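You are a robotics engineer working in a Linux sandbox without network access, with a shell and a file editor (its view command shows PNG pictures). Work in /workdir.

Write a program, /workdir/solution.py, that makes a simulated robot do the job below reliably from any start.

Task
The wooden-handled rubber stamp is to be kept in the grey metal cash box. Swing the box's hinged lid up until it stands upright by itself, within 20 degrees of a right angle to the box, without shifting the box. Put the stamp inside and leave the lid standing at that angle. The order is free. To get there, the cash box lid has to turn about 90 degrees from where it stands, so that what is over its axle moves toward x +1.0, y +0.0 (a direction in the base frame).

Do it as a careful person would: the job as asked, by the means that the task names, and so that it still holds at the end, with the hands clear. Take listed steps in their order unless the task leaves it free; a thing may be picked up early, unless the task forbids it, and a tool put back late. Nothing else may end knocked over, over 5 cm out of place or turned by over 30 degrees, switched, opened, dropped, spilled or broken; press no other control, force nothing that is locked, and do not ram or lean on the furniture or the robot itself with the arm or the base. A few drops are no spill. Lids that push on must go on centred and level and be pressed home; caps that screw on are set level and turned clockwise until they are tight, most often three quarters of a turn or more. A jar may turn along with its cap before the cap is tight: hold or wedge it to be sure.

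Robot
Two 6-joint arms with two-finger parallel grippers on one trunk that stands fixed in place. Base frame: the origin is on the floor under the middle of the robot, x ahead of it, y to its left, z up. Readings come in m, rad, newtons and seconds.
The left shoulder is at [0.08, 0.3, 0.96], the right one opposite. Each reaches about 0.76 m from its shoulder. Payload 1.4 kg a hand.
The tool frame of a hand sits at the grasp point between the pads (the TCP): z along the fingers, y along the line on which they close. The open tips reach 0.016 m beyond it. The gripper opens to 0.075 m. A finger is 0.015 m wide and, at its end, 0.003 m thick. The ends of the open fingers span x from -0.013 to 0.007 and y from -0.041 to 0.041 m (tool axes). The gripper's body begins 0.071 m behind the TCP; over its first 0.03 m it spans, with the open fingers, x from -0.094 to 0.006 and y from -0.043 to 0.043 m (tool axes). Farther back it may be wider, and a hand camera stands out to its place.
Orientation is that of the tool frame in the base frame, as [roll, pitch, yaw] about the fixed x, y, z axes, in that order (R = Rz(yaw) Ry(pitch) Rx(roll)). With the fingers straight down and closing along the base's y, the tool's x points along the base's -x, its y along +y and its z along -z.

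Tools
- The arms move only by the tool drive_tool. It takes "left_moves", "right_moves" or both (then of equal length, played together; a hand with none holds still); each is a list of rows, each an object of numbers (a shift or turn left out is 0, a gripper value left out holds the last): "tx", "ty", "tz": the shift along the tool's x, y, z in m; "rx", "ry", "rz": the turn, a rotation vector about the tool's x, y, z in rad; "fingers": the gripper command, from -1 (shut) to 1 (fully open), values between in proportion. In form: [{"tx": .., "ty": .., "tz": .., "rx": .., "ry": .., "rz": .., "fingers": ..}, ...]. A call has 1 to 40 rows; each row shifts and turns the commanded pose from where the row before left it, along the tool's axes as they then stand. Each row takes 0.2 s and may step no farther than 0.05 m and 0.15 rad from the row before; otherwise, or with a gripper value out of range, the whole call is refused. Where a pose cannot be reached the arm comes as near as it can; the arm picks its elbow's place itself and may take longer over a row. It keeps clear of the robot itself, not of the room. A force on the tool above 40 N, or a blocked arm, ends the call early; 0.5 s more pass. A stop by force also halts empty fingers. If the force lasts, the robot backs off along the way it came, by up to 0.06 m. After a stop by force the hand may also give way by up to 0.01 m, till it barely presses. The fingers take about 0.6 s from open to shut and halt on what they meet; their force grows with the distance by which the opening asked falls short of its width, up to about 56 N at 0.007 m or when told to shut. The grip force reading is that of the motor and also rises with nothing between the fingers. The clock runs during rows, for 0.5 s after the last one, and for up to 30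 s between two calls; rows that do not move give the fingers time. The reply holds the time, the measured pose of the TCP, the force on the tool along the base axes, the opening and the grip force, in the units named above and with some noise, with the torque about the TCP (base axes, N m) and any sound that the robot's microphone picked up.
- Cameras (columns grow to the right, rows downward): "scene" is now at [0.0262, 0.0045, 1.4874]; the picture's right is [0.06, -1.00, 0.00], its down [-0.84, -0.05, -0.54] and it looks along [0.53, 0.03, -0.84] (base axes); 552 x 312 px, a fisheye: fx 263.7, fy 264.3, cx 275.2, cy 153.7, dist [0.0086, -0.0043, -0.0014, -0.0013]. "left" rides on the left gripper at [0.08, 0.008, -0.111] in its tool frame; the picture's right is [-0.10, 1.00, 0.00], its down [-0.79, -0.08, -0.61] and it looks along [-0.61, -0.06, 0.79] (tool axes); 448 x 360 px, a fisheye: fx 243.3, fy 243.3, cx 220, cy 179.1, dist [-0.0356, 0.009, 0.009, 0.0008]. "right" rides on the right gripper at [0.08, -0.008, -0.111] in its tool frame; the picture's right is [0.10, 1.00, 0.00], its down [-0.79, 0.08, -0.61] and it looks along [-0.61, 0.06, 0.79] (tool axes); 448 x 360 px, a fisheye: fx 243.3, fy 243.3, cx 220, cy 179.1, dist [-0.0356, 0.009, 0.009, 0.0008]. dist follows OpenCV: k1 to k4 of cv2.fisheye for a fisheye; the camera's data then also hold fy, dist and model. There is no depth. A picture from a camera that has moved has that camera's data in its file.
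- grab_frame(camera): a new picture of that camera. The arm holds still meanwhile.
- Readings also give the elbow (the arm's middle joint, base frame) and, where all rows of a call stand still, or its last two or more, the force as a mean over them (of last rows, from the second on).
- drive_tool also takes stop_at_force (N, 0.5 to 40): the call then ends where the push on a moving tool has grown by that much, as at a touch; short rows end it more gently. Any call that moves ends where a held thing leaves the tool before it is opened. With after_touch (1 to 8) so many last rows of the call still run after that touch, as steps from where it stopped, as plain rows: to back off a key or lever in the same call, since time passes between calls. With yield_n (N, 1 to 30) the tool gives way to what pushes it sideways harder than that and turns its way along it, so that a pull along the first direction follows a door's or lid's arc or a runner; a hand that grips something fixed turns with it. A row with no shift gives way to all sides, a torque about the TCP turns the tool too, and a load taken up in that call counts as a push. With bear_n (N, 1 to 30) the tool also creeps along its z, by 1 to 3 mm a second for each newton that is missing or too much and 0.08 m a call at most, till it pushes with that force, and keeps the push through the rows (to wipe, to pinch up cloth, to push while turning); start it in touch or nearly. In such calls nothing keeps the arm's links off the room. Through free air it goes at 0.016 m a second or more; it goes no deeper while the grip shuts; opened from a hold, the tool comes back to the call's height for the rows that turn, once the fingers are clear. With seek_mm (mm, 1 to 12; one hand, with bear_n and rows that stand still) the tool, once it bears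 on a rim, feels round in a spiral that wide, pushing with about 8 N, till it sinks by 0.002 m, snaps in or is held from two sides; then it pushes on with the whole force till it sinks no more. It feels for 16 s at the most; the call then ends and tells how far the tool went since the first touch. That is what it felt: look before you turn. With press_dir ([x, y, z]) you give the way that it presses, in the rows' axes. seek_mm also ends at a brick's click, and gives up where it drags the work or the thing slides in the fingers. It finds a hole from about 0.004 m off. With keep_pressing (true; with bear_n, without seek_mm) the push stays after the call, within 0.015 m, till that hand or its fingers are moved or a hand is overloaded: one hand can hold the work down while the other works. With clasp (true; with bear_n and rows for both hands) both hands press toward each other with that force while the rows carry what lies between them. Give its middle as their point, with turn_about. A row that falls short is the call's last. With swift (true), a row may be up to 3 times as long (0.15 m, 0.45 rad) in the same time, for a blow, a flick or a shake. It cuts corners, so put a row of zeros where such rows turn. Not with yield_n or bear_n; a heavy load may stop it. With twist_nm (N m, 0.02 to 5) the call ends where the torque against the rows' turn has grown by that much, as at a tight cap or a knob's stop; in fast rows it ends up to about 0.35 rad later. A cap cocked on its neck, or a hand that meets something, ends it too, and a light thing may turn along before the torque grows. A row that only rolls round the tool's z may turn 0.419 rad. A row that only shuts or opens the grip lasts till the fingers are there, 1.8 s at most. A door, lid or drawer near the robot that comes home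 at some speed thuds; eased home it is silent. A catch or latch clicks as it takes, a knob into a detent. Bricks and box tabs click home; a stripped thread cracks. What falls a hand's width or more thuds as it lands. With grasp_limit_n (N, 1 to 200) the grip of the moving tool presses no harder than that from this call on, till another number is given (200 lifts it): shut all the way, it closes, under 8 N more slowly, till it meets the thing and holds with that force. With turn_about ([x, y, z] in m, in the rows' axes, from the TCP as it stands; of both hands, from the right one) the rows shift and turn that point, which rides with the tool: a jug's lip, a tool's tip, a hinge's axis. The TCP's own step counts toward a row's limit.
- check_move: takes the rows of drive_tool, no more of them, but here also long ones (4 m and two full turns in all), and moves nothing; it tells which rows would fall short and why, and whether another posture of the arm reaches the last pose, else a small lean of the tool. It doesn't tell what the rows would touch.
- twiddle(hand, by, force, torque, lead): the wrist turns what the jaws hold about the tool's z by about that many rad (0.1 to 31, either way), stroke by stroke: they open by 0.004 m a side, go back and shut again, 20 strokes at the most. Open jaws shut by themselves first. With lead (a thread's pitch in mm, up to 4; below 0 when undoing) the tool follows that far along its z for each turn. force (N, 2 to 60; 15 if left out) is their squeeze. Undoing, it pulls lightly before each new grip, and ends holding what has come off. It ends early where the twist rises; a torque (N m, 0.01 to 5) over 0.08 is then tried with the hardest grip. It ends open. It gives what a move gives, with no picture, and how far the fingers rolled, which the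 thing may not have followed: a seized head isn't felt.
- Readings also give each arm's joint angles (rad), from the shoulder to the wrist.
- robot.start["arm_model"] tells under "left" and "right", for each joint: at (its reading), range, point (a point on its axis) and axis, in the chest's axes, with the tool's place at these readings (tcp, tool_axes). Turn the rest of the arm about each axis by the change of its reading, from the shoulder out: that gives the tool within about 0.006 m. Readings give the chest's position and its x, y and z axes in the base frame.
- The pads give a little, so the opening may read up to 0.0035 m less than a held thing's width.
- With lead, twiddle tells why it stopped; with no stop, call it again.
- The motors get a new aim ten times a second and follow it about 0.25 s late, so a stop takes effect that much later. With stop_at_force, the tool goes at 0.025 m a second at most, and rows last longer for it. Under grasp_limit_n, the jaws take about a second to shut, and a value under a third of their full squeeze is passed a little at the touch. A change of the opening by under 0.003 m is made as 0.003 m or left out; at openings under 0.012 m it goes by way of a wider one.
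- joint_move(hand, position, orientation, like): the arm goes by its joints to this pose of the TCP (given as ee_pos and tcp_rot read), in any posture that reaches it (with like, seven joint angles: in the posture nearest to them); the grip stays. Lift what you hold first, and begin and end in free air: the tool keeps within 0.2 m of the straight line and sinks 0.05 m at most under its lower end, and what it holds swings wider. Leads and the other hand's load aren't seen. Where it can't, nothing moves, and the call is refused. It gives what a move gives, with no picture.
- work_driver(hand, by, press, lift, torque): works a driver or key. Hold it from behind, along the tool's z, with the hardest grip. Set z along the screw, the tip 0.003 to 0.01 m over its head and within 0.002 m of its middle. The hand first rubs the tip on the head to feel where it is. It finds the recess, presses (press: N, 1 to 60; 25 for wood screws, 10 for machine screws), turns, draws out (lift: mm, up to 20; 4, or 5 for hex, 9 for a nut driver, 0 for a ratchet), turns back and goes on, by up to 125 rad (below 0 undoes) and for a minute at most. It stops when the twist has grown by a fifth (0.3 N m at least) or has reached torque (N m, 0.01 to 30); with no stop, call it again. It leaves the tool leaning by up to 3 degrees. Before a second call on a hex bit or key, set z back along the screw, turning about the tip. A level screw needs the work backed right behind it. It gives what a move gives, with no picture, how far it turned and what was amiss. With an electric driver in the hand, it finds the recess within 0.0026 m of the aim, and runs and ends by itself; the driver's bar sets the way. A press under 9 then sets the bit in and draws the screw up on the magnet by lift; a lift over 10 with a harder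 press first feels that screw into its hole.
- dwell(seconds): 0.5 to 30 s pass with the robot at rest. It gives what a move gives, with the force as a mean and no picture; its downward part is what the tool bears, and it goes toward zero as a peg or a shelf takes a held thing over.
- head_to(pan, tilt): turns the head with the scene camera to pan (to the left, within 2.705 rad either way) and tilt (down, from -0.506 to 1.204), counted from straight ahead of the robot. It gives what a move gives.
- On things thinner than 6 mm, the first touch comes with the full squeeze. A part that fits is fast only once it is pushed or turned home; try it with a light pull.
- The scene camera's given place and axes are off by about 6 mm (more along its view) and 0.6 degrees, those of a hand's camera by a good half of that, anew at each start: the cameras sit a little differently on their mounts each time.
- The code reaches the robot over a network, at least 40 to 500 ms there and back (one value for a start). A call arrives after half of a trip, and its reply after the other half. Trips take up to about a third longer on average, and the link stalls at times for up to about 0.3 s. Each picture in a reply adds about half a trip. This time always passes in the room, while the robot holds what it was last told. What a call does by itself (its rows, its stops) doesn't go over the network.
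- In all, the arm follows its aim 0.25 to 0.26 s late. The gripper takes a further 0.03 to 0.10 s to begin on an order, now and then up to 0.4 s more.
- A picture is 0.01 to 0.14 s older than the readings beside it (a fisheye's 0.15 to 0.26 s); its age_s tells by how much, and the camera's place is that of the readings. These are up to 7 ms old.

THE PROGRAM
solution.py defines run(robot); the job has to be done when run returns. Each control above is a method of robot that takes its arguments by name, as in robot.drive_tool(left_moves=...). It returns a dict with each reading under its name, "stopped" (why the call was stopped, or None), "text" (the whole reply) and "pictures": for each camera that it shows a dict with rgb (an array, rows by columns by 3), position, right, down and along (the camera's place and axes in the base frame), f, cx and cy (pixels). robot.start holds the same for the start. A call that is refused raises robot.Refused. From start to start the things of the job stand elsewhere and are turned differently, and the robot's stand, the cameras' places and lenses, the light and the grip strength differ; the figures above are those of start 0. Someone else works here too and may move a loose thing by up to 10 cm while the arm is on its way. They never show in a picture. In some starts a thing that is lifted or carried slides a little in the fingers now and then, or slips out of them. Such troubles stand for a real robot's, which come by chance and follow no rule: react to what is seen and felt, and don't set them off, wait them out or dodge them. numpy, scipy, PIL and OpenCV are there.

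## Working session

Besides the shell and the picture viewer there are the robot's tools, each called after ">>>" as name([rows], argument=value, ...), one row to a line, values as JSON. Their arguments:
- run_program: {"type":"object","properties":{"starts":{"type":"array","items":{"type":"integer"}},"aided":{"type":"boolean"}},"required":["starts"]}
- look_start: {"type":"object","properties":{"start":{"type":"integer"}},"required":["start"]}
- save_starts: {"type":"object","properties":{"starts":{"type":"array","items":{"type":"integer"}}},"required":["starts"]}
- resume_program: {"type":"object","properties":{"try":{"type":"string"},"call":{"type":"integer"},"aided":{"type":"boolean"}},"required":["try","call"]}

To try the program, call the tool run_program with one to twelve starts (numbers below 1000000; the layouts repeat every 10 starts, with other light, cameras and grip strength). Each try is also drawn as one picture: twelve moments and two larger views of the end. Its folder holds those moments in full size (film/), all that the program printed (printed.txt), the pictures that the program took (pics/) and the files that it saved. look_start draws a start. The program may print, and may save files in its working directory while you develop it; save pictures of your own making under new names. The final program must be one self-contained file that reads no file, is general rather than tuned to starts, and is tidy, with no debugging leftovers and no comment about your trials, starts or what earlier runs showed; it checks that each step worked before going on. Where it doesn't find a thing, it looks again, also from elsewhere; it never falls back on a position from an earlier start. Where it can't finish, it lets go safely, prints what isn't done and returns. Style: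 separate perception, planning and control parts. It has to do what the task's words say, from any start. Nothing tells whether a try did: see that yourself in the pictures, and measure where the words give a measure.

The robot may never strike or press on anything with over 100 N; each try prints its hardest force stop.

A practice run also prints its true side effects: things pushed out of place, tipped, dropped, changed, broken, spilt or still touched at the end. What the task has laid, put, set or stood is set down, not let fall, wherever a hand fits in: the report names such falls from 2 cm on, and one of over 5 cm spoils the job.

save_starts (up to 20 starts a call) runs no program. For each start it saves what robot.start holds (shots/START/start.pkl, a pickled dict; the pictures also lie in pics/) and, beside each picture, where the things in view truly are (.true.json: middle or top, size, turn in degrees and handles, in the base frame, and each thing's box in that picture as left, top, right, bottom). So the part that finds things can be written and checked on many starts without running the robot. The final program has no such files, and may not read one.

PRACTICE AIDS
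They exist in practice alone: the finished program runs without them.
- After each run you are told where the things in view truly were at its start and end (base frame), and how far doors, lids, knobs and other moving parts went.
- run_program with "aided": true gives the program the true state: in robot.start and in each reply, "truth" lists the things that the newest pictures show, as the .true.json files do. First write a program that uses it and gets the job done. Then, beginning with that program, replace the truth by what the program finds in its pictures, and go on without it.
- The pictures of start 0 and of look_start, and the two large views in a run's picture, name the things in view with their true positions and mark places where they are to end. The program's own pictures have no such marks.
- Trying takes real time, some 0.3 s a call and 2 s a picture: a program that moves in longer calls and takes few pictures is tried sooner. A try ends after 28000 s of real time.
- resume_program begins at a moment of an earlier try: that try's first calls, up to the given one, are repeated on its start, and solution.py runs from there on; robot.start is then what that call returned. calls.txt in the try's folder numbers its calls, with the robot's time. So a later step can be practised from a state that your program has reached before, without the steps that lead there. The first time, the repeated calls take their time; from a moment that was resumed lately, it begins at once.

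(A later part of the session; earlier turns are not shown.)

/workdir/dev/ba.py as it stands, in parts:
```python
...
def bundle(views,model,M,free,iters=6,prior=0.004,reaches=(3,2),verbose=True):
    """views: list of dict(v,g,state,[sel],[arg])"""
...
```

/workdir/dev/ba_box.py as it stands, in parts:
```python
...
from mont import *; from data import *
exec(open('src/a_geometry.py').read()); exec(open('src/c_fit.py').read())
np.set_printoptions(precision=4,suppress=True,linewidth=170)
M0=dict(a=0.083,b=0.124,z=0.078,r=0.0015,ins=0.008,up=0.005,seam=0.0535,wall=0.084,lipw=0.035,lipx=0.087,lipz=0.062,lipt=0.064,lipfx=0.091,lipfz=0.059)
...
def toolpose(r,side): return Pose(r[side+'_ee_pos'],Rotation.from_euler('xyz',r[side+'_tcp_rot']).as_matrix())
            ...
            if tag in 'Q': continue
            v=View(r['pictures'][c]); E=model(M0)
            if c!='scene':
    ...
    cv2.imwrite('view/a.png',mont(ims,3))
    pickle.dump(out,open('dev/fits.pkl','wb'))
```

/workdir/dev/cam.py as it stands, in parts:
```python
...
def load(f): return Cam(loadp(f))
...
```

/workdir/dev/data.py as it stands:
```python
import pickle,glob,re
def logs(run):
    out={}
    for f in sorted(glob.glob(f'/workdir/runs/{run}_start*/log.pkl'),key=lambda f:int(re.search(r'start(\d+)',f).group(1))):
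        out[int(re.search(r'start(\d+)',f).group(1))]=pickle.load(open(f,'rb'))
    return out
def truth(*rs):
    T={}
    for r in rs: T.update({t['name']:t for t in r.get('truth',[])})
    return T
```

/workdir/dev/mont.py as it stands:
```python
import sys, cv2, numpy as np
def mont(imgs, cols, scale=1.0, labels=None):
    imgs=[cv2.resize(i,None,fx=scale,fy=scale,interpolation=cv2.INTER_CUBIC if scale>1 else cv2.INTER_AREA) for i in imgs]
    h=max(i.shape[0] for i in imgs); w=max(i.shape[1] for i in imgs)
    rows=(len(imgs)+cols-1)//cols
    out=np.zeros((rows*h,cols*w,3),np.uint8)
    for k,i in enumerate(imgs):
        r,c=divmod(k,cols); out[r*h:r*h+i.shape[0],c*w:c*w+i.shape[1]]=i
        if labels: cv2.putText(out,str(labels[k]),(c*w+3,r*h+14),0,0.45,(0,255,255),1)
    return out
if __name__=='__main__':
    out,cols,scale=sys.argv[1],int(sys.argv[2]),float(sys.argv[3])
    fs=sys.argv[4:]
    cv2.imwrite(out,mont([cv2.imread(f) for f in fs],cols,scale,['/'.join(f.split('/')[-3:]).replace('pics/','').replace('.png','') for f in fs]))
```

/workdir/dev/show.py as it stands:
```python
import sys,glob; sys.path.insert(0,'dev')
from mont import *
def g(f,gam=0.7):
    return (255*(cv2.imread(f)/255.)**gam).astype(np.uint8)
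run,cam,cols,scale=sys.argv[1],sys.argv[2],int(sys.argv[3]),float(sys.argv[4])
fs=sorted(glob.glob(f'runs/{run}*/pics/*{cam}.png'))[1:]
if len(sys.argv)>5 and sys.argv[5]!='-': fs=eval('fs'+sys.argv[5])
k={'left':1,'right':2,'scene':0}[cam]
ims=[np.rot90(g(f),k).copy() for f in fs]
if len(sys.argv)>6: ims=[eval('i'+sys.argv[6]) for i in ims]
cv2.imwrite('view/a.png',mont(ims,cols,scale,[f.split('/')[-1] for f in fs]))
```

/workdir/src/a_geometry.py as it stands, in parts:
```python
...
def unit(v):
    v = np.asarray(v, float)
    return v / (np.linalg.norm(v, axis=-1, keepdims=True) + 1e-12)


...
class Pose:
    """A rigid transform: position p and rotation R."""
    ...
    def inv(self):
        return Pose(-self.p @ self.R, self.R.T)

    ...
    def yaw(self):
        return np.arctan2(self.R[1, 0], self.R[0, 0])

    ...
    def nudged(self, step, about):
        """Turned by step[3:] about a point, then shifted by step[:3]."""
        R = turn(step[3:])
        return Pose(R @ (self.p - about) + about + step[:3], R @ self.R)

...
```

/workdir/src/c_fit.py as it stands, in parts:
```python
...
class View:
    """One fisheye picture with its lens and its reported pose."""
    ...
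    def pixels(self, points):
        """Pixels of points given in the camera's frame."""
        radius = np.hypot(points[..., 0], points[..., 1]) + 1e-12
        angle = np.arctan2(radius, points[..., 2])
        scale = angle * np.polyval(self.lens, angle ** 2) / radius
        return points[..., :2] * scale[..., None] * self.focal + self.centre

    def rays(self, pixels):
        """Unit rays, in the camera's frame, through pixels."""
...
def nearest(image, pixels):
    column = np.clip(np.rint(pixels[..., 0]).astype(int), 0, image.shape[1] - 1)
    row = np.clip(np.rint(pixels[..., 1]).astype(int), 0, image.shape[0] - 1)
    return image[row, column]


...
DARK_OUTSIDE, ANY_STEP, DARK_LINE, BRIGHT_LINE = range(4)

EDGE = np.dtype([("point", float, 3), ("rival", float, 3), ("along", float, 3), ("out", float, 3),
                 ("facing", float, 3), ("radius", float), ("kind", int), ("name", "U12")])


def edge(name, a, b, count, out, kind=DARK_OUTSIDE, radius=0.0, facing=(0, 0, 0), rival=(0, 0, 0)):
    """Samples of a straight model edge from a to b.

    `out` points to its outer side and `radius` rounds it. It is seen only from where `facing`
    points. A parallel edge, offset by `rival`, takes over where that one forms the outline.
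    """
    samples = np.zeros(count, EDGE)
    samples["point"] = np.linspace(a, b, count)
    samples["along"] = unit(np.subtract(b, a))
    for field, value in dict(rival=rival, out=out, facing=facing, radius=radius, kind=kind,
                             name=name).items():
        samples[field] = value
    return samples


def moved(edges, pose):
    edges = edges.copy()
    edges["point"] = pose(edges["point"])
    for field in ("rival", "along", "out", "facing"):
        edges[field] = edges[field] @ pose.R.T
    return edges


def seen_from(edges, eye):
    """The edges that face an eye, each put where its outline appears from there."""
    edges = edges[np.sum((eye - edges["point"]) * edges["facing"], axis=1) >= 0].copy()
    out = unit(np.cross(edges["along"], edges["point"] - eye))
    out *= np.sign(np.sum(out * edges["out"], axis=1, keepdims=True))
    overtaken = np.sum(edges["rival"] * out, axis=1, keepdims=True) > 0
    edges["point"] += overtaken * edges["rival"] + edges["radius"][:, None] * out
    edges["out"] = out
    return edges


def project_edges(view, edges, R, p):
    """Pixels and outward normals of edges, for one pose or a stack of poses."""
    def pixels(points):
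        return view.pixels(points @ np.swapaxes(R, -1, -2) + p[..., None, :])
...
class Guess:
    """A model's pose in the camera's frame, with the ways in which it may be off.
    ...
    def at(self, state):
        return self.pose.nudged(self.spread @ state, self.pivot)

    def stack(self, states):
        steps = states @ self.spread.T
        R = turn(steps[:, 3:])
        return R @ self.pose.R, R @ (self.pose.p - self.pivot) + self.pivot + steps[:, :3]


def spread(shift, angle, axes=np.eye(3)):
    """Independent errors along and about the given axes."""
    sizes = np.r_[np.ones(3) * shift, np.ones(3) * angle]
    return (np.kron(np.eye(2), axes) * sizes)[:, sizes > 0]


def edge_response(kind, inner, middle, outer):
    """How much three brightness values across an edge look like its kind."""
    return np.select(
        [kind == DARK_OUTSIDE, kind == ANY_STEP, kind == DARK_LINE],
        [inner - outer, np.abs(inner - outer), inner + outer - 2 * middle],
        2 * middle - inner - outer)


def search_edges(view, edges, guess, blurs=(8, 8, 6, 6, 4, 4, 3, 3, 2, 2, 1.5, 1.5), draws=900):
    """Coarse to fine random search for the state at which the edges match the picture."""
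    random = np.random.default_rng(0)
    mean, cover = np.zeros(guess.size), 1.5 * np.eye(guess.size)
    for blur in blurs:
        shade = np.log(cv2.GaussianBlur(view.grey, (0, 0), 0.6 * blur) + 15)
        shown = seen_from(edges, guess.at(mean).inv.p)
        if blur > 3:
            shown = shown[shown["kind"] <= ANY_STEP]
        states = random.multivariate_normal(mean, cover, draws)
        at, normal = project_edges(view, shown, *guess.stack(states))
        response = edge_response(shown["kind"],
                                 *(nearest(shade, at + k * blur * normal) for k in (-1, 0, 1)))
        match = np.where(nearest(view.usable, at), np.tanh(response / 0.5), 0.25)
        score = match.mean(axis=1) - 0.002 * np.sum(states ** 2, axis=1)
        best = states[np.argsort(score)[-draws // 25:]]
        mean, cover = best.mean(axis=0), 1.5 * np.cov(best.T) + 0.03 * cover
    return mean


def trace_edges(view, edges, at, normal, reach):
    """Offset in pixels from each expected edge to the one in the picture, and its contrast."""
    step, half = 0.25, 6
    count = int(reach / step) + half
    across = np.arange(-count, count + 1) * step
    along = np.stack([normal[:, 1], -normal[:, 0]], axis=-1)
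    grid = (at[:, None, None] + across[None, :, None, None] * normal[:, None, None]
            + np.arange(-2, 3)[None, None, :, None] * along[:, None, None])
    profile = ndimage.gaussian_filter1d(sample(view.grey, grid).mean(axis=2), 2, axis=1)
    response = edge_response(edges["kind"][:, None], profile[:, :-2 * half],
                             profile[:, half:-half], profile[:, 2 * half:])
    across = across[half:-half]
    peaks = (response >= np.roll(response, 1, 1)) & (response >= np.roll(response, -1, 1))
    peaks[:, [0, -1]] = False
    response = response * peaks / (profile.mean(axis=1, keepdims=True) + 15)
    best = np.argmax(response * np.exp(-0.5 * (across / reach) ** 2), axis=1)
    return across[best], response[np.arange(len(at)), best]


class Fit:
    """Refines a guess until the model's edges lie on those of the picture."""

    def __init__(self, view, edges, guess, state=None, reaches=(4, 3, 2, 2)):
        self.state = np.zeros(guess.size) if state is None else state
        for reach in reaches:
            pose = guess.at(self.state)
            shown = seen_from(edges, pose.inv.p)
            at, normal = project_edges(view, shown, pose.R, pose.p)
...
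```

View /workdir/view/a.png

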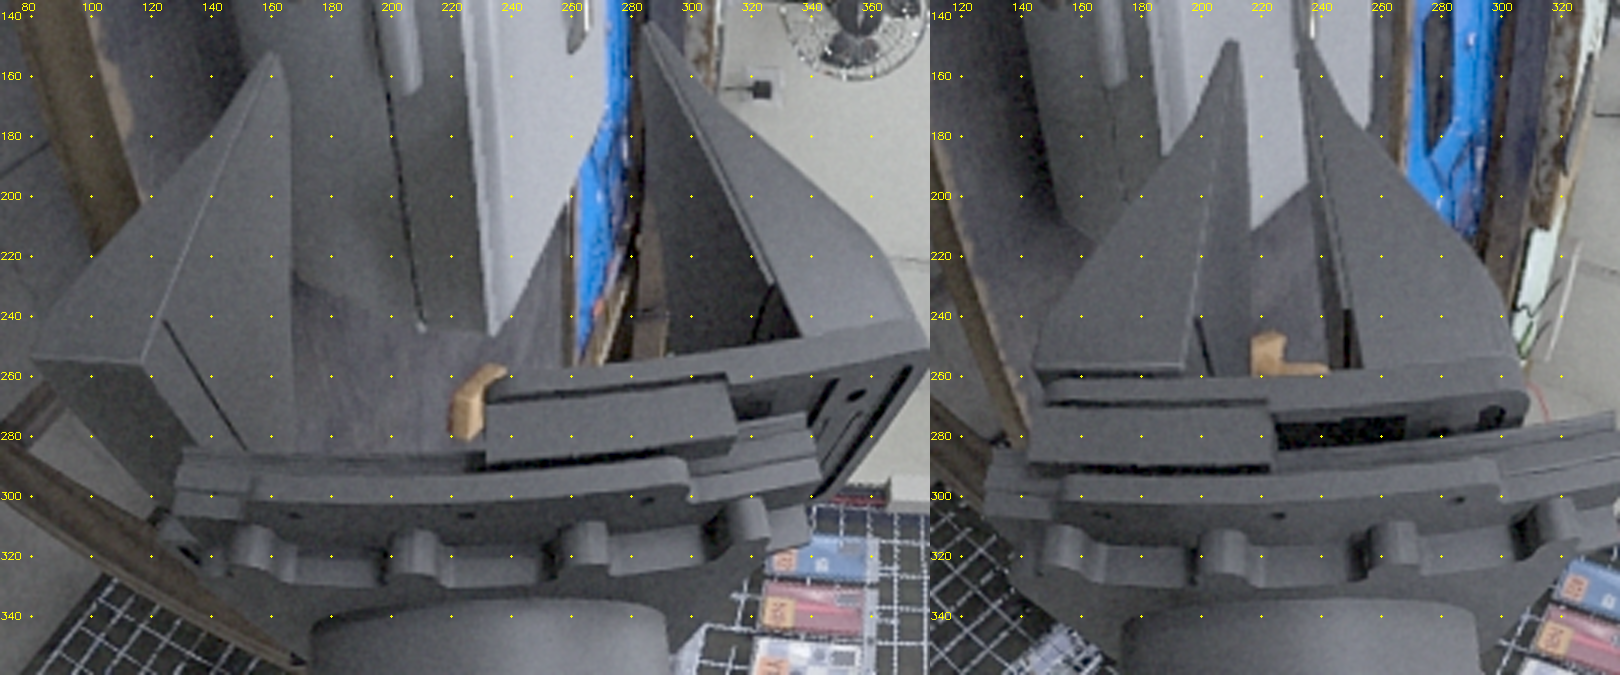

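```bash
cd /workdir; cat > dev/ba_hand.py <<'E'
from ba_box import *
import pickle
F=pickle.load(open('dev/fits.pkl','rb')); D=logs('007')
def nominal(st,c): return toolpose(st,c).inv@View(st['pictures'][c]).pose
obs={ (-1,'inner'):([(166,170),(167,275)],[(215,163),(217,258)]), (-1,'outer'):([(141,176.3),(88,242)],[(197,175),(150,238)]), (-1,'tipo'):([(157,154.5),(148,167.5)],[(207,149),(201,166)]),
      (1,'inner'):([(283.2,160),(292,248)],[(233,160),(242,255)]), (1,'outer'):([(310,169.7),(355,208.5)],[(253,176),(294,217)]), (1,'tipo'):([(288,145),(299,158)],[(236,147),(244,165)])}
tips={-1:((160.5,152),(210,147.5)),1:((284.5,143),(234,146))}
st=D[1][0]; v=View(st['pictures']['left']); N=nominal(st,'left'); HO,HC=0.0375,0.0056
lines={}
for (s,n),(a,b) in obs.items():
    ra=v.rays(a)@N.R.T; rb=v.rays(b)@N.R.T; oa=N.p-s*HO*Y; ob=N.p-s*HC*Y; nb=np.cross(*rb)
    lines[s,n]=oa+ra*((ob-oa)@nb/(ra@nb))[:,None]
for s,(a,b) in tips.items():
    ra=v.rays(a)@N.R.T; rb=v.rays(b)@N.R.T; oa=N.p-s*HO*Y; ob=N.p-s*HC*Y
    t=np.linalg.lstsq(np.c_[ra,-rb],ob-oa,rcond=None)[0]; p=oa+t[0]*ra; lines[s,'end']=np.array([p-1e-4*Y,p+1e-4*Y])
for k in lines: print(k,(lines[k]*1e3).round(1).ravel())
def hand(L,h):
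    E=[]
    for (s,n),(a,b) in L.items():
        out={'inner':-s*Y,'outer':s*Y,'tipo':s*Y,'end':Z}[n]
        E.append(edge(n+str(s),a+s*h*Y,b+s*h*Y,{'inner':14,'outer':12,'tipo':4,'end':1}[n],out,ANY_STEP))
    return np.concatenate(E)
groups={}
for s,(st,log) in D.items():
    for c in('left','right'):
        N=nominal(st,c)
        g=groups[s,c]=dict(N=N,g=Guess(N.inv,spread([.003,.003,.004],0.007),np.zeros(3)),state=np.zeros(6),sights=[(View(st['pictures'][c]),HO)])
        for tag,cc,r in log:
            if cc==c: g['sights'].append((View(r['pictures'][c]),HC if tag=='Ac' else HO))
keys=[k for k in lines if k[0]==-1]
def unpack(x):
    L={}
    for k,p in zip(keys,x.reshape(-1,2,3)):
        if k[1]=='end': p=np.array([p[0]-1e-4*Y,p[0]+1e-4*Y])
        L[k]=p; L[1,k[1]]=p*[1,-1,1]
    return L
x0=np.array([lines[k] for k in keys]).ravel(); x=x0.copy()
def trace(g,x,reach,sights):
    P=g['g'].at(g['state']); T=[]
    for v,h in sights:
        E=seen_from(hand(unpack(x),h),P.inv.p); at,n=project_edges(v,E,P.R,P.p); o,c=trace_edges(v,E,at,n,reach)
        T.append((v,h,at+o[:,None]*n,n,np.clip((c-.03)/.12,0,1)))
    return T
def solve(g,x,reaches,sights):
    pts={h:hand(unpack(x),h)['point'] for h in(HO,HC)}
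    for reach in reaches:
        T=trace(g,x,reach,sights); trust=np.concatenate([t[4] for t in T])
        def res(s,pts=pts):
            P=g['g'].at(s); return np.concatenate([np.sum((v.pixels(P(pts[h]))-f)*n,1) for v,h,f,n,_ in T])
        for tol in(reach,reach/2,reach/4):
            W=np.sqrt(trust/(1+(res(g['state'])/tol)**2))*2
            g['state']=least_squares(lambda s:np.r_[W*res(s),s],g['state'],method='lm').x
    return res,W
for it in range(6):
    H=np.eye(len(x))/0.002**2; b=(x0-x)/0.002**2; R=[]
    for g in groups.values():
        res,W=solve(g,x,(10,8,6,4,3) if it==0 else (3,2),g['sights']); s=g['state']; r0=res(s); R.append(np.where(W>0.3,r0,np.nan).reshape(len(g['sights']),-1))
        Jm=np.array([(res(s,{h:hand(unpack(x+1e-5*d),h)['point'] for h in(HO,HC)})-r0)/1e-5 for d in np.eye(len(x))]).T*W[:,None]
        Js=np.array([(res(s+1e-4*d)-r0)/1e-4 for d in np.eye(6)]).T*W[:,None]; r=r0*W; A=np.linalg.inv(Js.T@Js+np.eye(6))
        H+=Jm.T@Jm-Jm.T@Js@A@Js.T@Jm; b+=-Jm.T@r+Jm.T@Js@A@(Js.T@r+s)
    x+=np.linalg.solve(H,b)
for k,p in unpack(x).items():
    if k[0]==1: print(k,(p*1e3).round(1).ravel())
R=np.concatenate(R); print(np.nanmedian(R,0).round(1)); print(np.nanmedian(np.abs(R)))
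tip=np.array([0,-HO,0.012]); A=[]
for k,g in groups.items():
    e=lambda: 1e3*((g['N']@g['g'].at(g['state']))(tip)-tip)
    full=e(); A.append(g['g'].spread@g['state']); o=[]
    for sub in([0],[1],[0,1],[0,1,3,4]):
        if max(sub)>=len(g['sights']): sub=[0,1,2]
        g['state']=np.zeros(6); solve(g,x,(10,8,6,4,3,2),[g['sights'][i] for i in sub]); o.append((e()-full).round(1))
    print(k,full.round(1),*o)
print(np.mean(A,0),np.std(A,0))
E
time python3 dev/ba_hand.py
```

```text
(-1, 'inner') [ -6.    0.4  13.8 -50.5  -2.4 -36.8]
(-1, 'outer') [  9.6  -5.2 -12.7  -0.1 -28.4 -49.6]
(-1, 'tipo') [ 4.9 -3.5 16.   6.4 -5.1 -0.1]
(1, 'inner') [ -6.1   0.8  14.6 -46.    2.  -24.8]
(1, 'outer') [  4.6   9.4 -11.8   0.7  25.6 -39.8]
(1, 'tipo') [ 4.4  3.5 15.3  5.6  5.9 -1.5]
(-1, 'end') [ 5.1 -1.7 18.4  5.1 -1.5 18.4]
(1, 'end') [ 4.   1.9 18.6  4.   2.1 18.6]
(1, 'inner') [ -6.7  -0.4  14.1 -51.7   2.2 -35.9]
(1, 'outer') [  6.3   7.3 -11.1   6.5  23.5 -51.4]
(1, 'tipo') [ 5.8  2.8 15.9  6.2  5.5 -0.3]
(1, 'end') [ 4.6  1.8 17.9  4.6  1.6 17.9]
[ 0.5  0.3  0.  -0.3 -0.3 -0.2 -0.2 -0.  -0.  -0.   0.   0.2  0.2  0.2  0.5  0.3  0.  -0.3 -0.2 -0.2 -0.1 -0.  -0.  -0.   0.2  0.2  0.   0.2 -0.5  0.   0.2  0.2  0.2
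 -0.  -0.  -0.  -0.  -0.  -0.   0.  -0.5  0.2  0.2  0.2  0.   0.  -0.  -0.  -0.  -0.  -0.   0.9 -0.  -0.  -0.  -0.   0.2  0.1  0.   0.  -0.  -0. ]
0.24801117135242182
(0, 'left') [-3.2 -1.2  6.1] [ 0.  -0.1 -0.9] [-0.3 -0.2  0.4] [-0.1 -0.1 -0.3] [ 0.   0.  -0.1]
(0, 'right') [-3.8  3.1 -1.6] [0.1 0.  0. ] [  8.6  -5.2 -16.3] [ 0.1  0.  -0.2] [-0. -0. -0.]
(1, 'left') [ 0.7  0.4 -0. ] [-0.2 -0.2 -0.2] [-0.6 -0.3  0.6] [-0.3 -0.2 -0.1] [-0.  -0.1 -0.2]
(1, 'right') [-7.3 -2.5  9. ] [-0.  -0.   0.1] [-0.   0.  -0.2] [-0.1  0.  -0. ] [-0.   0.  -0.1]
(2, 'left') [-2.1 -4.2  1.2] [-0.2 -0.2 -0.8] [-0.4 -0.3  0.6] [-0.  -0.1 -0.5] [ 0.  -0.   0.1]
(2, 'right') [ 2.6 -1.9 -1.6] [ 0.2  0.  -0.2] [ 0.3  0.1 -0.3] [ 0.2  0.1 -0.2] [ 0.  -0.  -0.1]
(3, 'left') [ 2.2 -1.8 -2.7] [-0.2 -0.  -0.5] [-0.2 -0.2  0.3] [-0.1 -0.1 -0.1] [-0.2 -0.1  0.1]
(3, 'right') [-3.3  4.   0.8] [-0.2 -0.1 -0. ] [-0.1 -0.   0.1] [-0.1 -0.   0. ] [-0. -0.  0.]
(4, 'left') [ 5.2 -0.2 -7.1] [ 0.  -0.1 -0.4] [0.  0.2 0.3] [ 0.1  0.  -0.1] [ 0.  -0.  -0.1]
(4, 'right') [-0.  -0.2 -2.4] [-0.1  0.   0.1] [ 0.2  0.1 -0.3] [ 0.1  0.1 -0.1] [ 0.  0. -0.]
(5, 'left') [-0.8  5.1 -0.9] [ 0.2 -0.  -0.5] [-4.5 -2.7  8. ] [ 0.2  0.2 -0.4] [-3.4 -2.   5.7]
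(5, 'right') [-1.3  0.7  3.4] [ 0. -0.  0.] [ 0.   0.  -0.2] [ 0.1  0.  -0.1] [ 0.1  0.  -0.1]
(6, 'left') [ 3.2 -0.7 -3.1] [ 0.1 -0.1 -0.4] [-0.  -0.1  0.2] [ 0.  -0.1 -0.2] [-0.1 -0.1  0. ]
(6, 'right') [-1.2 -6.   2.7] [-0.  -0.  -0.1] [-0.   0.1 -0. ] [-0.1  0.  -0.1] [ 0.  -0.  -0.1]
(7, 'left') [-0.9 -3.1  4.9] [ 0.3  0.  -1.1] [ 0.3  0.  -0.3] [ 0.2  0.  -0.6] [ 0. -0. -0.]
(7, 'right') [ 4.  -3.4 -2.5] [-0.2 -0.1  0.1] [ 0.1 -0.1 -0.2] [-0.1 -0.1 -0. ] [-0.1 -0.1 -0. ]
(8, 'left') [ 0.7 -2.4 -1.8] [-0.  -0.1 -0.3] [ 0.2  0.2 -0.1] [ 0.  -0.  -0.2] [-0.1 -0.  -0.2]
(8, 'right') [-1.1 -0.8 -0.9] [-0.1 -0.1 -0.1] [ 0.1  0.1 -0.1] [-0.   0.  -0.1] [-0. -0. -0.]
(9, 'left') [ 2.2 -0.7 10. ] [  5.5   3.3 -11.5] [-5.4 -3.3  9.5] [-4.8 -2.8  8.4] [-1.9 -0.8  3.1]
(9, 'right') [-0.7  0.8 -6.4] [-0.2 -0.1  0.1] [-0.   0.  -0.1] [ 0.  -0.  -0.1] [ 0.   0.  -0.1]
(12, 'left') [ 0.3  1.1 -0.7] [ 0.1 -0.1 -0.6] [ 0.2  0.1 -0.2] [ 0.  -0.1 -0.4] [-0. -0. -0.]
(12, 'right') [ 2.6  1.9 -3.5] [ 0.2  0.  -0.1] [-0.   0.1  0.2] [ 0.1  0.  -0.1] [ 0.   0.  -0.1]
(16, 'left') [ 5.4  2.3 -5.1] [-0.1 -0.2 -0.5] [-0.9 -0.7  1.5] [ 0.  -0.1 -0.4] [-0.1 -0.1  0. ]
(16, 'right') [ 0.9 -0.3  2.1] [ 0.  -0.1  0. ] [-0.1 -0.1 -0.3] [-0.1 -0.1 -0.1] [-0. -0. -0.]
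[-0.0003 -0.0002 -0.0001 -0.0006 -0.0011  0.0001] [0.0024 0.0017 0.0046 0.0059 0.0046 0.0044]
real	0m16.118s
user	0m15.635s
sys	0m0.648s
```

```bash
cd /workdir
python3 - <<'E'
import sys,pickle; sys.path.insert(0,'dev')
from ba import *
F=pickle.load(open('dev/fits.pkl','rb'))
views=[dict(v=v,g=g,state=st,sel=[n for n in nm if n!='lipbot']) for s,tag,c,v,g,st,nm,box,r in F if (s,tag) not in[(0,'C'),(4,'B'),(5,'C'),(7,'C')]]
M=dict(M0,a=.0836,b=.125,z=.0745,r=-.001,ins=.01,up=.0073,lipw=.0343,lipt=.0639)
M=bundle(views,model,M,['a','b','z','r','ins','up','lipw','lipt'],5)
M=bundle(views,model,dict(M,r=0,a=.083,b=.124,z=.075),['a','b','z','ins','up','lipw','lipt'],5)
E
```

```text
support 0.942 0.722
{'a': (83.3, 0.26), 'b': (125.2, 0.35), 'z': (75.0, 0.23), 'r': (-0.9, 0.27), 'ins': (9.3, 0.66), 'up': (6.8, 0.49), 'lipw': (34.7, 0.11), 'lipt': (63.9, 0.06)}
{'front': (1927, '0.99', '-0.00', '0.03'), 'back': (1988, '0.94', '-0.01', '0.07'), 'right': (1196, '0.98', '-0.01', '0.23'), 'left': (1011, '0.99', '0.00', '0.03'), 'lipend': (609, '1.00', '0.00', '0.22'), 'seam': (1491, '0.77', '-0.00', '0.25'), 'liptop': (779, '0.99', '-0.00', '0.23'), 'sseam': (131, '0.84', '0.30', '0.44')}
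support 0.941 0.705
{'a': (82.6, 0.12), 'b': (124.3, 0.21), 'z': (75.6, 0.12), 'ins': (8.0, 0.7), 'up': (5.3, 0.32), 'lipw': (34.9, 0.1), 'lipt': (63.9, 0.06)}
{'front': (1927, '0.99', '-0.00', '0.03'), 'back': (1989, '0.94', '-0.00', '0.14'), 'right': (1196, '0.97', '-0.00', '0.22'), 'left': (1009, '1.00', '0.00', '0.02'), 'lipend': (608, '1.00', '0.00', '0.19'), 'seam': (1494, '0.76', '-0.00', '0.25'), 'liptop': (778, '0.99', '0.00', '0.24'), 'sseam': (131, '0.83', '0.30', '0.41')}
```

```bash
cd /workdir; python3 - <<'E'
s=open('src/c_fit.py').read()
open('dev/c_fit_old.py','w').write(s)
t=open('dev/ba_box.py').read().replace("src/c_fit.py","dev/c_fit_old.py"); open('dev/ba_box.py','w').write(t)
i=s.index('EDGE = np.dtype'); j=s.index('def moved(')
s=s[:i]+'''EDGE = np.dtype([("point", float, 3), ("rival", float, 3), ("along", float, 3), ("out", float, 3),
                 ("facing", float, 3), ("kind", int), ("name", "U12")])


def edge(name, a, b, count, out, kind=DARK_OUTSIDE, facing=(0, 0, 0), rival=(0, 0, 0)):
    """Samples of a straight model edge from a to b, with `out` pointing to its outer side.

    It is seen only from where `facing` points. A parallel edge, offset by `rival`, takes over
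    where that one forms the outline.
    """
    samples = np.zeros(count, EDGE)
    samples["point"] = np.linspace(a, b, count)
    samples["along"] = unit(np.subtract(b, a))
    for field, value in dict(rival=rival, out=out, facing=facing, kind=kind, name=name).items():
        samples[field] = value
    return samples


'''+s[j:]
s=s.replace(''' + edges["radius"][:, None] * out''','')
i=s.index('def search_edges'); j=s.index('def trace_edges')
s=s[:i]+'''def edge_match(view, edges, guess, states, blur):
    """For each state, how well the edges match the blurred picture (1 at best)."""
    shade = np.log(cv2.GaussianBlur(view.grey, (0, 0), 0.6 * blur) + 15)
    edges = seen_from(edges, guess.at(states.mean(axis=0)).inv.p)
    if blur > 3:
        edges = edges[edges["kind"] <= ANY_STEP]
    at, normal = project_edges(view, edges, *guess.stack(states))
    response = edge_response(edges["kind"],
                             *(nearest(shade, at + k * blur * normal) for k in (-1, 0, 1)))
    return np.where(nearest(view.usable, at), np.tanh(response / 0.35), 0.3).mean(axis=1)


def search_edges(views, edges, guess, coarsest=8, draws=1000):
    """Coarse to fine random search for the state at which the edges match the pictures."""
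    random = np.random.default_rng(0)
    mean, cover = np.zeros(guess.size), 1.5 * np.eye(guess.size)
    for blur in np.geomspace(coarsest, 1.5, 12):
        states = random.multivariate_normal(mean, cover, draws)
        score = np.mean([edge_match(view, edges, guess, states, blur) for view in views], axis=0)
        best = states[np.argsort(score - 0.002 * np.sum(states ** 2, axis=1))[-40:]]
        mean, cover = best.mean(axis=0), 1.5 * np.cov(best.T) + 0.03 * cover
    return mean


'''+s[j:]
i=s.index('class Fit')
s=s[:i]+'''def match_edges(view, edges, pose, reach):
    """The edges in sight, where the picture has them, their normals and the trust in each."""
    edges = seen_from(edges, pose.inv.p)
    at, normal = project_edges(view, edges, pose.R, pose.p)
    keep = nearest(view.usable, at)
    edges, at, normal = edges[keep], at[keep], normal[keep]
    offset, contrast = trace_edges(view, edges, at, normal, reach)
    return edges, at + offset[:, None] * normal, normal, np.clip((contrast - 0.03) / 0.12, 0, 1)


class EdgeFit:
    """The pose at which a model's edges lie on those of pictures from one camera."""

    def __init__(self, views, edges, guess, state=None, reaches=(4, 3, 2, 2)):
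        self.state = np.zeros(guess.size) if state is None else state
        for reach in reaches:
            matches = [match_edges(view, edges, guess.at(self.state), reach) for view in views]
            shown, found, normal, trust = map(np.concatenate, zip(*matches))

            def misses(state):
                at = views[0].pixels(guess.at(state)(shown["point"]))
                return np.sum((at - found) * normal, axis=1)

            for tolerance in (reach, reach / 2, reach / 4):
                weight = np.sqrt(trust / (1 + (misses(self.state) / tolerance) ** 2))
                self.state = least_squares(lambda s: np.r_[weight * misses(s), s], self.state,
                                           method="lm").x
        self.pose = guess.at(self.state)
        self.names = shown["name"]
        self.hits = (np.abs(misses(self.state)) < 1.0) & (trust > 0.3)
        self.debug = shown, found, normal, trust, misses(self.state)  #DEV

    def support(self, *names):
        """Share of the edges in sight (of these names) that the pictures bear out."""
        hits = self.hits[np.isin(self.names, names)] if names else self.hits
        return hits.sum() / max(len(hits), 6 if names else 40)


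'''
open('src/c_fit.py','w').write(s)
E
cat > src/b_shapes.py <<'E'
# =============================================================================
# Shapes of the things and of the hand (metres)
# =============================================================================

# Box frame: origin under its middle on the table, x toward the hinge, z up.
BOX_X, BOX_Y = 0.084, 0.125
BOX_WALL, BOX_FLOOR, BOX_RIM = 0.003, 0.004, 0.053
HINGE = np.array([0.086, 0.0, 0.054])
LID_TOP, CARRY_HANDLE_TOP = 0.082, 0.099
LID_STOP = np.radians(105)
LIP_Y, LIP_UNDERSIDE, LIP_DEPTH = 0.035, 0.056, 0.007
COIN_RADIUS = 0.012

# Tool frame: the end of a finger's inner face when the jaws are shut.
FINGERTIP = np.array([-0.001, 0.0, 0.018])
FULL_OPENING = 0.075


def lid_at(angle):
    """Where points of the shut lid go, in the box frame, when it is opened by an angle."""
    return Pose().nudged(np.r_[0, 0, 0, angle * Y], HINGE)


def corners(xs, ys, zs):
    return np.array(list(itertools.product(xs, ys, zs)))


def finger_body(opening, sign):
    """Corners of one finger in the tool frame."""
    shape = np.array([(0.005, 0, 0.018), (-0.008, 0, 0.018), (0.005, 0.003, 0.018),
                      (0.006, 0, -0.07), (-0.08, 0, -0.07),
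                      (0.006, 0.026, -0.055), (0.006, 0.026, -0.07), (-0.08, 0.026, -0.07)])
    return (shape + opening / 2 * Y) * (1, sign, 1)


PALM_BODY = corners((-0.094, 0.006), (-0.046, 0.046), (-0.071, -0.1))
WRIST_BODY = corners((-0.078, -0.01), (-0.034, 0.034), (-0.1, -0.19))
CAMERA_BODY = corners((-0.02, 0.02), (-0.02, 0.02), (-0.035, 0.002))


E
cat > src/d_box.py <<'E'
# =============================================================================
# Perception: the box, its lid and the hand's own fingers
# =============================================================================

def shut_box_edges():
    """The outline of the shut lid's bright top, the seam below it and the lip."""
    top_x, top_y, top_z, inset, crown = 0.0826, 0.1243, 0.0756, 0.008, 0.0053
    seam_z, lip_top = 0.0535, 0.0639
    edges = [edge("lip", (-BOX_X, -0.028, lip_top), (-BOX_X, 0.028, lip_top), 10, Z, facing=-X)]
    for s in (-1, 1):
        edges += [
            edge("top", (s * top_x, -0.11, top_z), (s * top_x, 0.11, top_z), 24, s * X,
                 rival=(-s * inset, 0, crown)),
            edge("top", (-0.072, s * top_y, top_z), (0.072, s * top_y, top_z), 18, s * Y,
                 rival=(0, -s * inset, crown)),
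            edge("seam", (-BOX_X, s * 0.045, seam_z), (-BOX_X, s * 0.115, seam_z), 12, -Z,
                 DARK_LINE, facing=-X),
            edge("seam", (-0.07, s * BOX_Y, seam_z), (0.07, s * BOX_Y, seam_z), 12, -Z,
                 DARK_LINE, facing=s * Y - 0.3 * Z),
            edge("lip", (-0.0875, s * LIP_Y, 0.0615), (-0.0865, s * LIP_Y, 0.0625), 4, s * Y,
                 facing=-X)]
    return np.concatenate(edges)


def open_finger_edges():
    lines = [((-0.0067, -0.0004, 0.0141), (-0.0517, 0.0022, -0.0359), 14, -Y),
             ((0.0063, 0.0073, -0.0111), (0.0065, 0.0235, -0.0514), 12, Y),
             ((0.0058, 0.0028, 0.0159), (0.0062, 0.0055, -0.0003), 5, Y),
             ((0.0046, 0.0018, 0.0179), (0.0046, 0.0016, 0.0179), 2, Z)]
    edges = []
    for s, (a, b, count, out) in itertools.product((-1, 1), lines):
        a, b = (np.array([a, b]) + FULL_OPENING / 2 * Y) * (1, s, 1)
        edges.append(edge("finger", a, b, count, out * (1, s, 1), ANY_STEP))
    return np.concatenate(edges)


SHUT_BOX = shut_box_edges()
LID_OUTLINE = SHUT_BOX[SHUT_BOX["name"] == "top"]
OPEN_FINGERS = open_finger_edges()


def level_guess(view, pose, shift, depth, yaw):
    """A guess of a thing that stands level: off sideways, along the line of sight, and in yaw."""
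    local = view.pose.inv @ pose
    ways = spread((shift, shift, 0), (0, 0, yaw), view.pose.R.T)
    if depth:
        ways = np.c_[ways, np.r_[depth * unit(local.p), 0, 0, 0]]
    return Guess(local, ways, local.p)


def find_shut_box(view, height):
    """Pose of the shut box anywhere within reach, roughly at this height, or None."""
    anywhere = level_guess(view, Pose((0.55, 0, height)), 1, 0, 1)
    states = corners(np.arange(-0.25, 0.26, 0.02), np.arange(-0.45, 0.46, 0.02),
                     np.radians(np.arange(-48, 49, 12)))
    score = edge_match(view, LID_OUTLINE[::2], anywhere, states, 6)
    fits = []
    for _ in range(3):
        state = states[np.argmax(score)]
        score[np.linalg.norm((states - state)[:, :2], axis=1) < 0.05] = -1
        guess = level_guess(view, view.pose @ anywhere.at(state), 0.015, 0.06, 0.12)
        fits.append(EdgeFit([view], LID_OUTLINE, guess,
                            search_edges([view], LID_OUTLINE, guess, 5, 400)))
    best = max(fits, key=EdgeFit.support)
    note("scene box support", [f.support() for f in fits])  #DEV
    return view.pose @ best.pose if best.support() > 0.75 else None


def fit_mount(views, nominal):
    """True pose of a hand camera in the tool frame, from pictures of the open fingers, or None."""
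    guess = Guess(nominal.inv, spread((0.003, 0.003, 0.006), 0.007), np.zeros(3))
    fit = EdgeFit(views, OPEN_FINGERS, guess, search_edges(views, OPEN_FINGERS, guess, 4, 1500))
    note("mount support", fit.support(), fit.state)  #DEV
    return fit.pose.inv if fit.support() > 0.55 else None


E
cat > dev/note.py <<'E'
np.set_printoptions(precision=4, suppress=True, linewidth=200)  #DEV
def note(*a): print(*[np.round(x, 4) if isinstance(x, (float, list)) else x for x in a])  #DEV
E
cat > dev/env.py <<'E'
import sys,glob,pickle,time,json; sys.path.insert(0,'/workdir/dev')
from mont import mont
from data import *
for f in sorted(glob.glob('/workdir/src/*.py'))+['/workdir/dev/note.py']: exec(compile(open(f).read(),f,'exec'))
def toolpose(r,side): return Pose(r[side+'_ee_pos'],Rotation.from_euler('xyz',r[side+'_tcp_rot']).as_matrix())
def loadv(f):
    p=json.load(open(f[:-4]+'.json')); p['rgb']=cv2.imread(f)[:,:,::-1].copy(); return View(p)
def canvas(v,s=2,gam=.7): return cv2.resize((255*(v.rgb[:,:,::-1]/255)**gam).astype(np.uint8),None,fx=s,fy=s,interpolation=2)
def dots(im,px,s,col):
    for p in px: cv2.circle(im,tuple(int(round(q)) for q in((p+.5)*s-.5)),1,col,-1)
    return im
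def draw(v,fit,s=2):
    im=canvas(v,s); px=v.pixels(fit.pose(fit.debug[0]['point']))
    dots(im,px[fit.hits],s,(0,255,0)); return dots(im,px[~fit.hits],s,(0,0,255))
E
python3 - <<'E'
exec(open('/workdir/dev/env.py').read())
N=[]
def note(*a): N.append(a)
for i in range(20):
    d=pickle.load(open(f'shots/{i}/start.pkl','rb')); T={t['name']:t for t in json.load(open(f'shots/{i}/pics/000_scene.true.json'))['things']}
    o=[]
    for h in(0.70,0.76,0.82):
        t=time.time(); b=find_shut_box(View(d['pictures']['scene']),h)
        o.append(None if b is None else np.r_[1e3*(b.p-[*T['cash box']['centre'][:2],0.76]),np.degrees(b.yaw)].round(0))
    print(i,*o,np.round(N[-1][1],2),'%.1f'%(time.time()-t))
D=logs('007'); tip=np.array([0,-.0375,0.012])
for s,(st,log) in D.items():
    o=[]
    for c in('left','right'):
        nom=toolpose(st,c).inv@View(st['pictures'][c]).pose
        vs=[View(st['pictures'][c])]+[View(r['pictures'][c]) for tag,cc,r in log if cc==c and tag!='Ac']
        for sub in(vs[:2],vs[:3]):
            m=fit_mount(sub,nom); o+=[None if m is None else (1e3*((nom@m.inv)(tip)-tip)).round(1),round(N[-1][1],2)]
    print(s,*o)
E
```

```text
0 [ 2. -8.  6. -0.] [ 2. -8.  6. -0.] [ 2. -8.  6. -0.] [1.   0.23 1.  ] 0.9
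1 [ 1. -1.  3.  0.] [ 0. -1.  4.  0.] [-0. -1.  4.  0.] [0.92 0.43 0.42] 0.8
2 [10.  5.  7.  1.] [10.  5.  8.  1.] [9. 5. 8. 1.] [0.99 0.57 0.45] 1.0
3 [ 2. 10.  6.  0.] [ 1. 10.  7.  0.] [ 1. 10.  7.  0.] [1.   0.56 0.32] 0.8
4 [ 3. -3. -3.  1.] [ 3. -3. -3.  1.] [ 2. -3. -2.  1.] [1.   0.44 0.32] 0.8
5 [ 9. -1. -4.  0.] [10. -2. -5.  1.] [ 9. -1. -3.  0.] [0.93 0.49 0.93] 0.5
6 [10.  2.  3.  0.] [10.  2.  3.  0.] [10.  2.  3.  0.] [1.   0.35 0.56] 0.5
7 [ 4.  4.  2. -0.] [ 4.  4.  2. -0.] [ 4.  4.  2. -0.] [1.   0.35 0.42] 0.5
8 [ 8.  3. -5. -0.] [ 8.  3. -5. -0.] [ 8.  3. -5. -0.] [1.   0.52 0.63] 0.5
9 [12. -4. -3.  0.] [12. -5. -3.  0.] [12. -5. -3.  0.] [1.   0.6  0.52] 0.5
10 [ 9.  2. -8.  1.] [ 9.  2. -8.  1.] [ 8.  2. -7.  0.] [1.   0.48 0.32] 0.5
11 [ 0.  5. -4.  0.] [-0.  5. -4.  0.] [-0.  5. -4.  0.] [1.   0.46 0.36] 0.5
12 [-3. -2. -2. -1.] [-4. -2. -1. -1.] [-4. -2. -1. -1.] [0.99 0.52 0.63] 0.5
13 [10. -9. -0.  1.] [10. -9.  0.  1.] [ 9. -9.  0.  1.] [1.   1.   0.55] 0.6
14 [ -0.   5. -12.   0.] [ -1.   5. -11.   0.] [ -1.   5. -11.  -0.] [1.   0.27 0.5 ] 0.5
15 [ 12.  13. -11.   0.] [ 11.  13. -10.   0.] [11. 13. -9.  0.] [0.92 0.37 0.45] 0.5
16 [ 3.  1. -2.  0.] [ 3.  1. -2.  0.] [ 3.  1. -2.  0.] [1.   0.67 0.37] 0.6
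17 [ 6. 10. -1.  1.] [ 6. 10. -1.  1.] [ 6. 10. -1.  1.] [1.   0.42 0.55] 0.5
18 [7. 7. 0. 1.] [7. 7. 0. 1.] [6. 7. 1. 1.] [1.   0.35 0.43] 0.5
19 [  5. -10.  15.  -1.] [  4. -10.  15.  -1.] [  4. -10.  16.  -1.] [0.99 0.38 0.57] 0.5
0 [-3.3 -1.3  5.7] 0.86 [-3.2 -1.2  5.9] 0.86 [-3.6  3.1 -1.7] 0.89 [-3.6  3.1 -1.7] 0.91
1 [ 0.4  0.2 -0.2] 0.86 [ 0.6  0.3 -0.4] 0.86 [-7.3 -2.4  9. ] 0.87 [-7.2 -2.4  8.9] 0.87
2 [-2.3 -4.4  1. ] 0.89 [-2.2 -4.3  1.2] 0.86 [ 2.9 -1.8 -1.8] 0.89 [ 2.8 -1.8 -1.6] 0.89
3 [ 2.1 -1.9 -2.8] 0.87 [ 2.  -1.9 -2.8] 0.85 [-3.4  3.9  1. ] 0.9 [-3.4  4.   0.9] 0.9
4 [ 5.2 -0.2 -7.2] 0.82 [ 5.1 -0.2 -7.2] 0.82 [ 0.  -0.1 -2.5] 0.9 [ 0.  -0.2 -2.5] 0.9
5 [-0.6  5.2 -1.4] 0.89 [-0.7  5.2 -1.3] 0.9 [-1.3  0.7  3.4] 0.9 [-1.3  0.7  3.4] 0.85
6 [ 3.1 -0.8 -3.2] 0.9 [ 3.1 -0.8 -3.1] 0.91 [-1.2 -6.   2.6] 0.89 [-1.1 -6.   2.6] 0.86
7 [-0.7 -3.1  4.3] 0.84 [-0.8 -3.1  4.6] 0.86 [ 4.1 -3.4 -2.5] 0.87 [ 4.1 -3.4 -2.5] 0.87
8 [ 0.7 -2.4 -2. ] 0.85 [ 0.6 -2.4 -1.9] 0.83 [-1.1 -0.8 -1.1] 0.9 [-1.1 -0.8 -1. ] 0.9
9 [ 7.7  2.7 -1.1] 0.9 [ 7.7  2.7 -0.9] 0.89 [-0.8  0.8 -6.4] 0.93 [-0.7  0.8 -6.4] 0.91
12 [ 0.4  1.1 -1.1] 0.9 [ 0.3  1.1 -0.9] 0.89 [ 2.9  2.  -3.6] 0.83 [ 2.8  2.  -3.6] 0.85
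16 [ 5.3  2.1 -5.4] 0.86 [ 5.3  2.1 -5.3] 0.87 [ 0.9 -0.4  2. ] 0.89 [ 0.9 -0.3  2.1] 0.89
```

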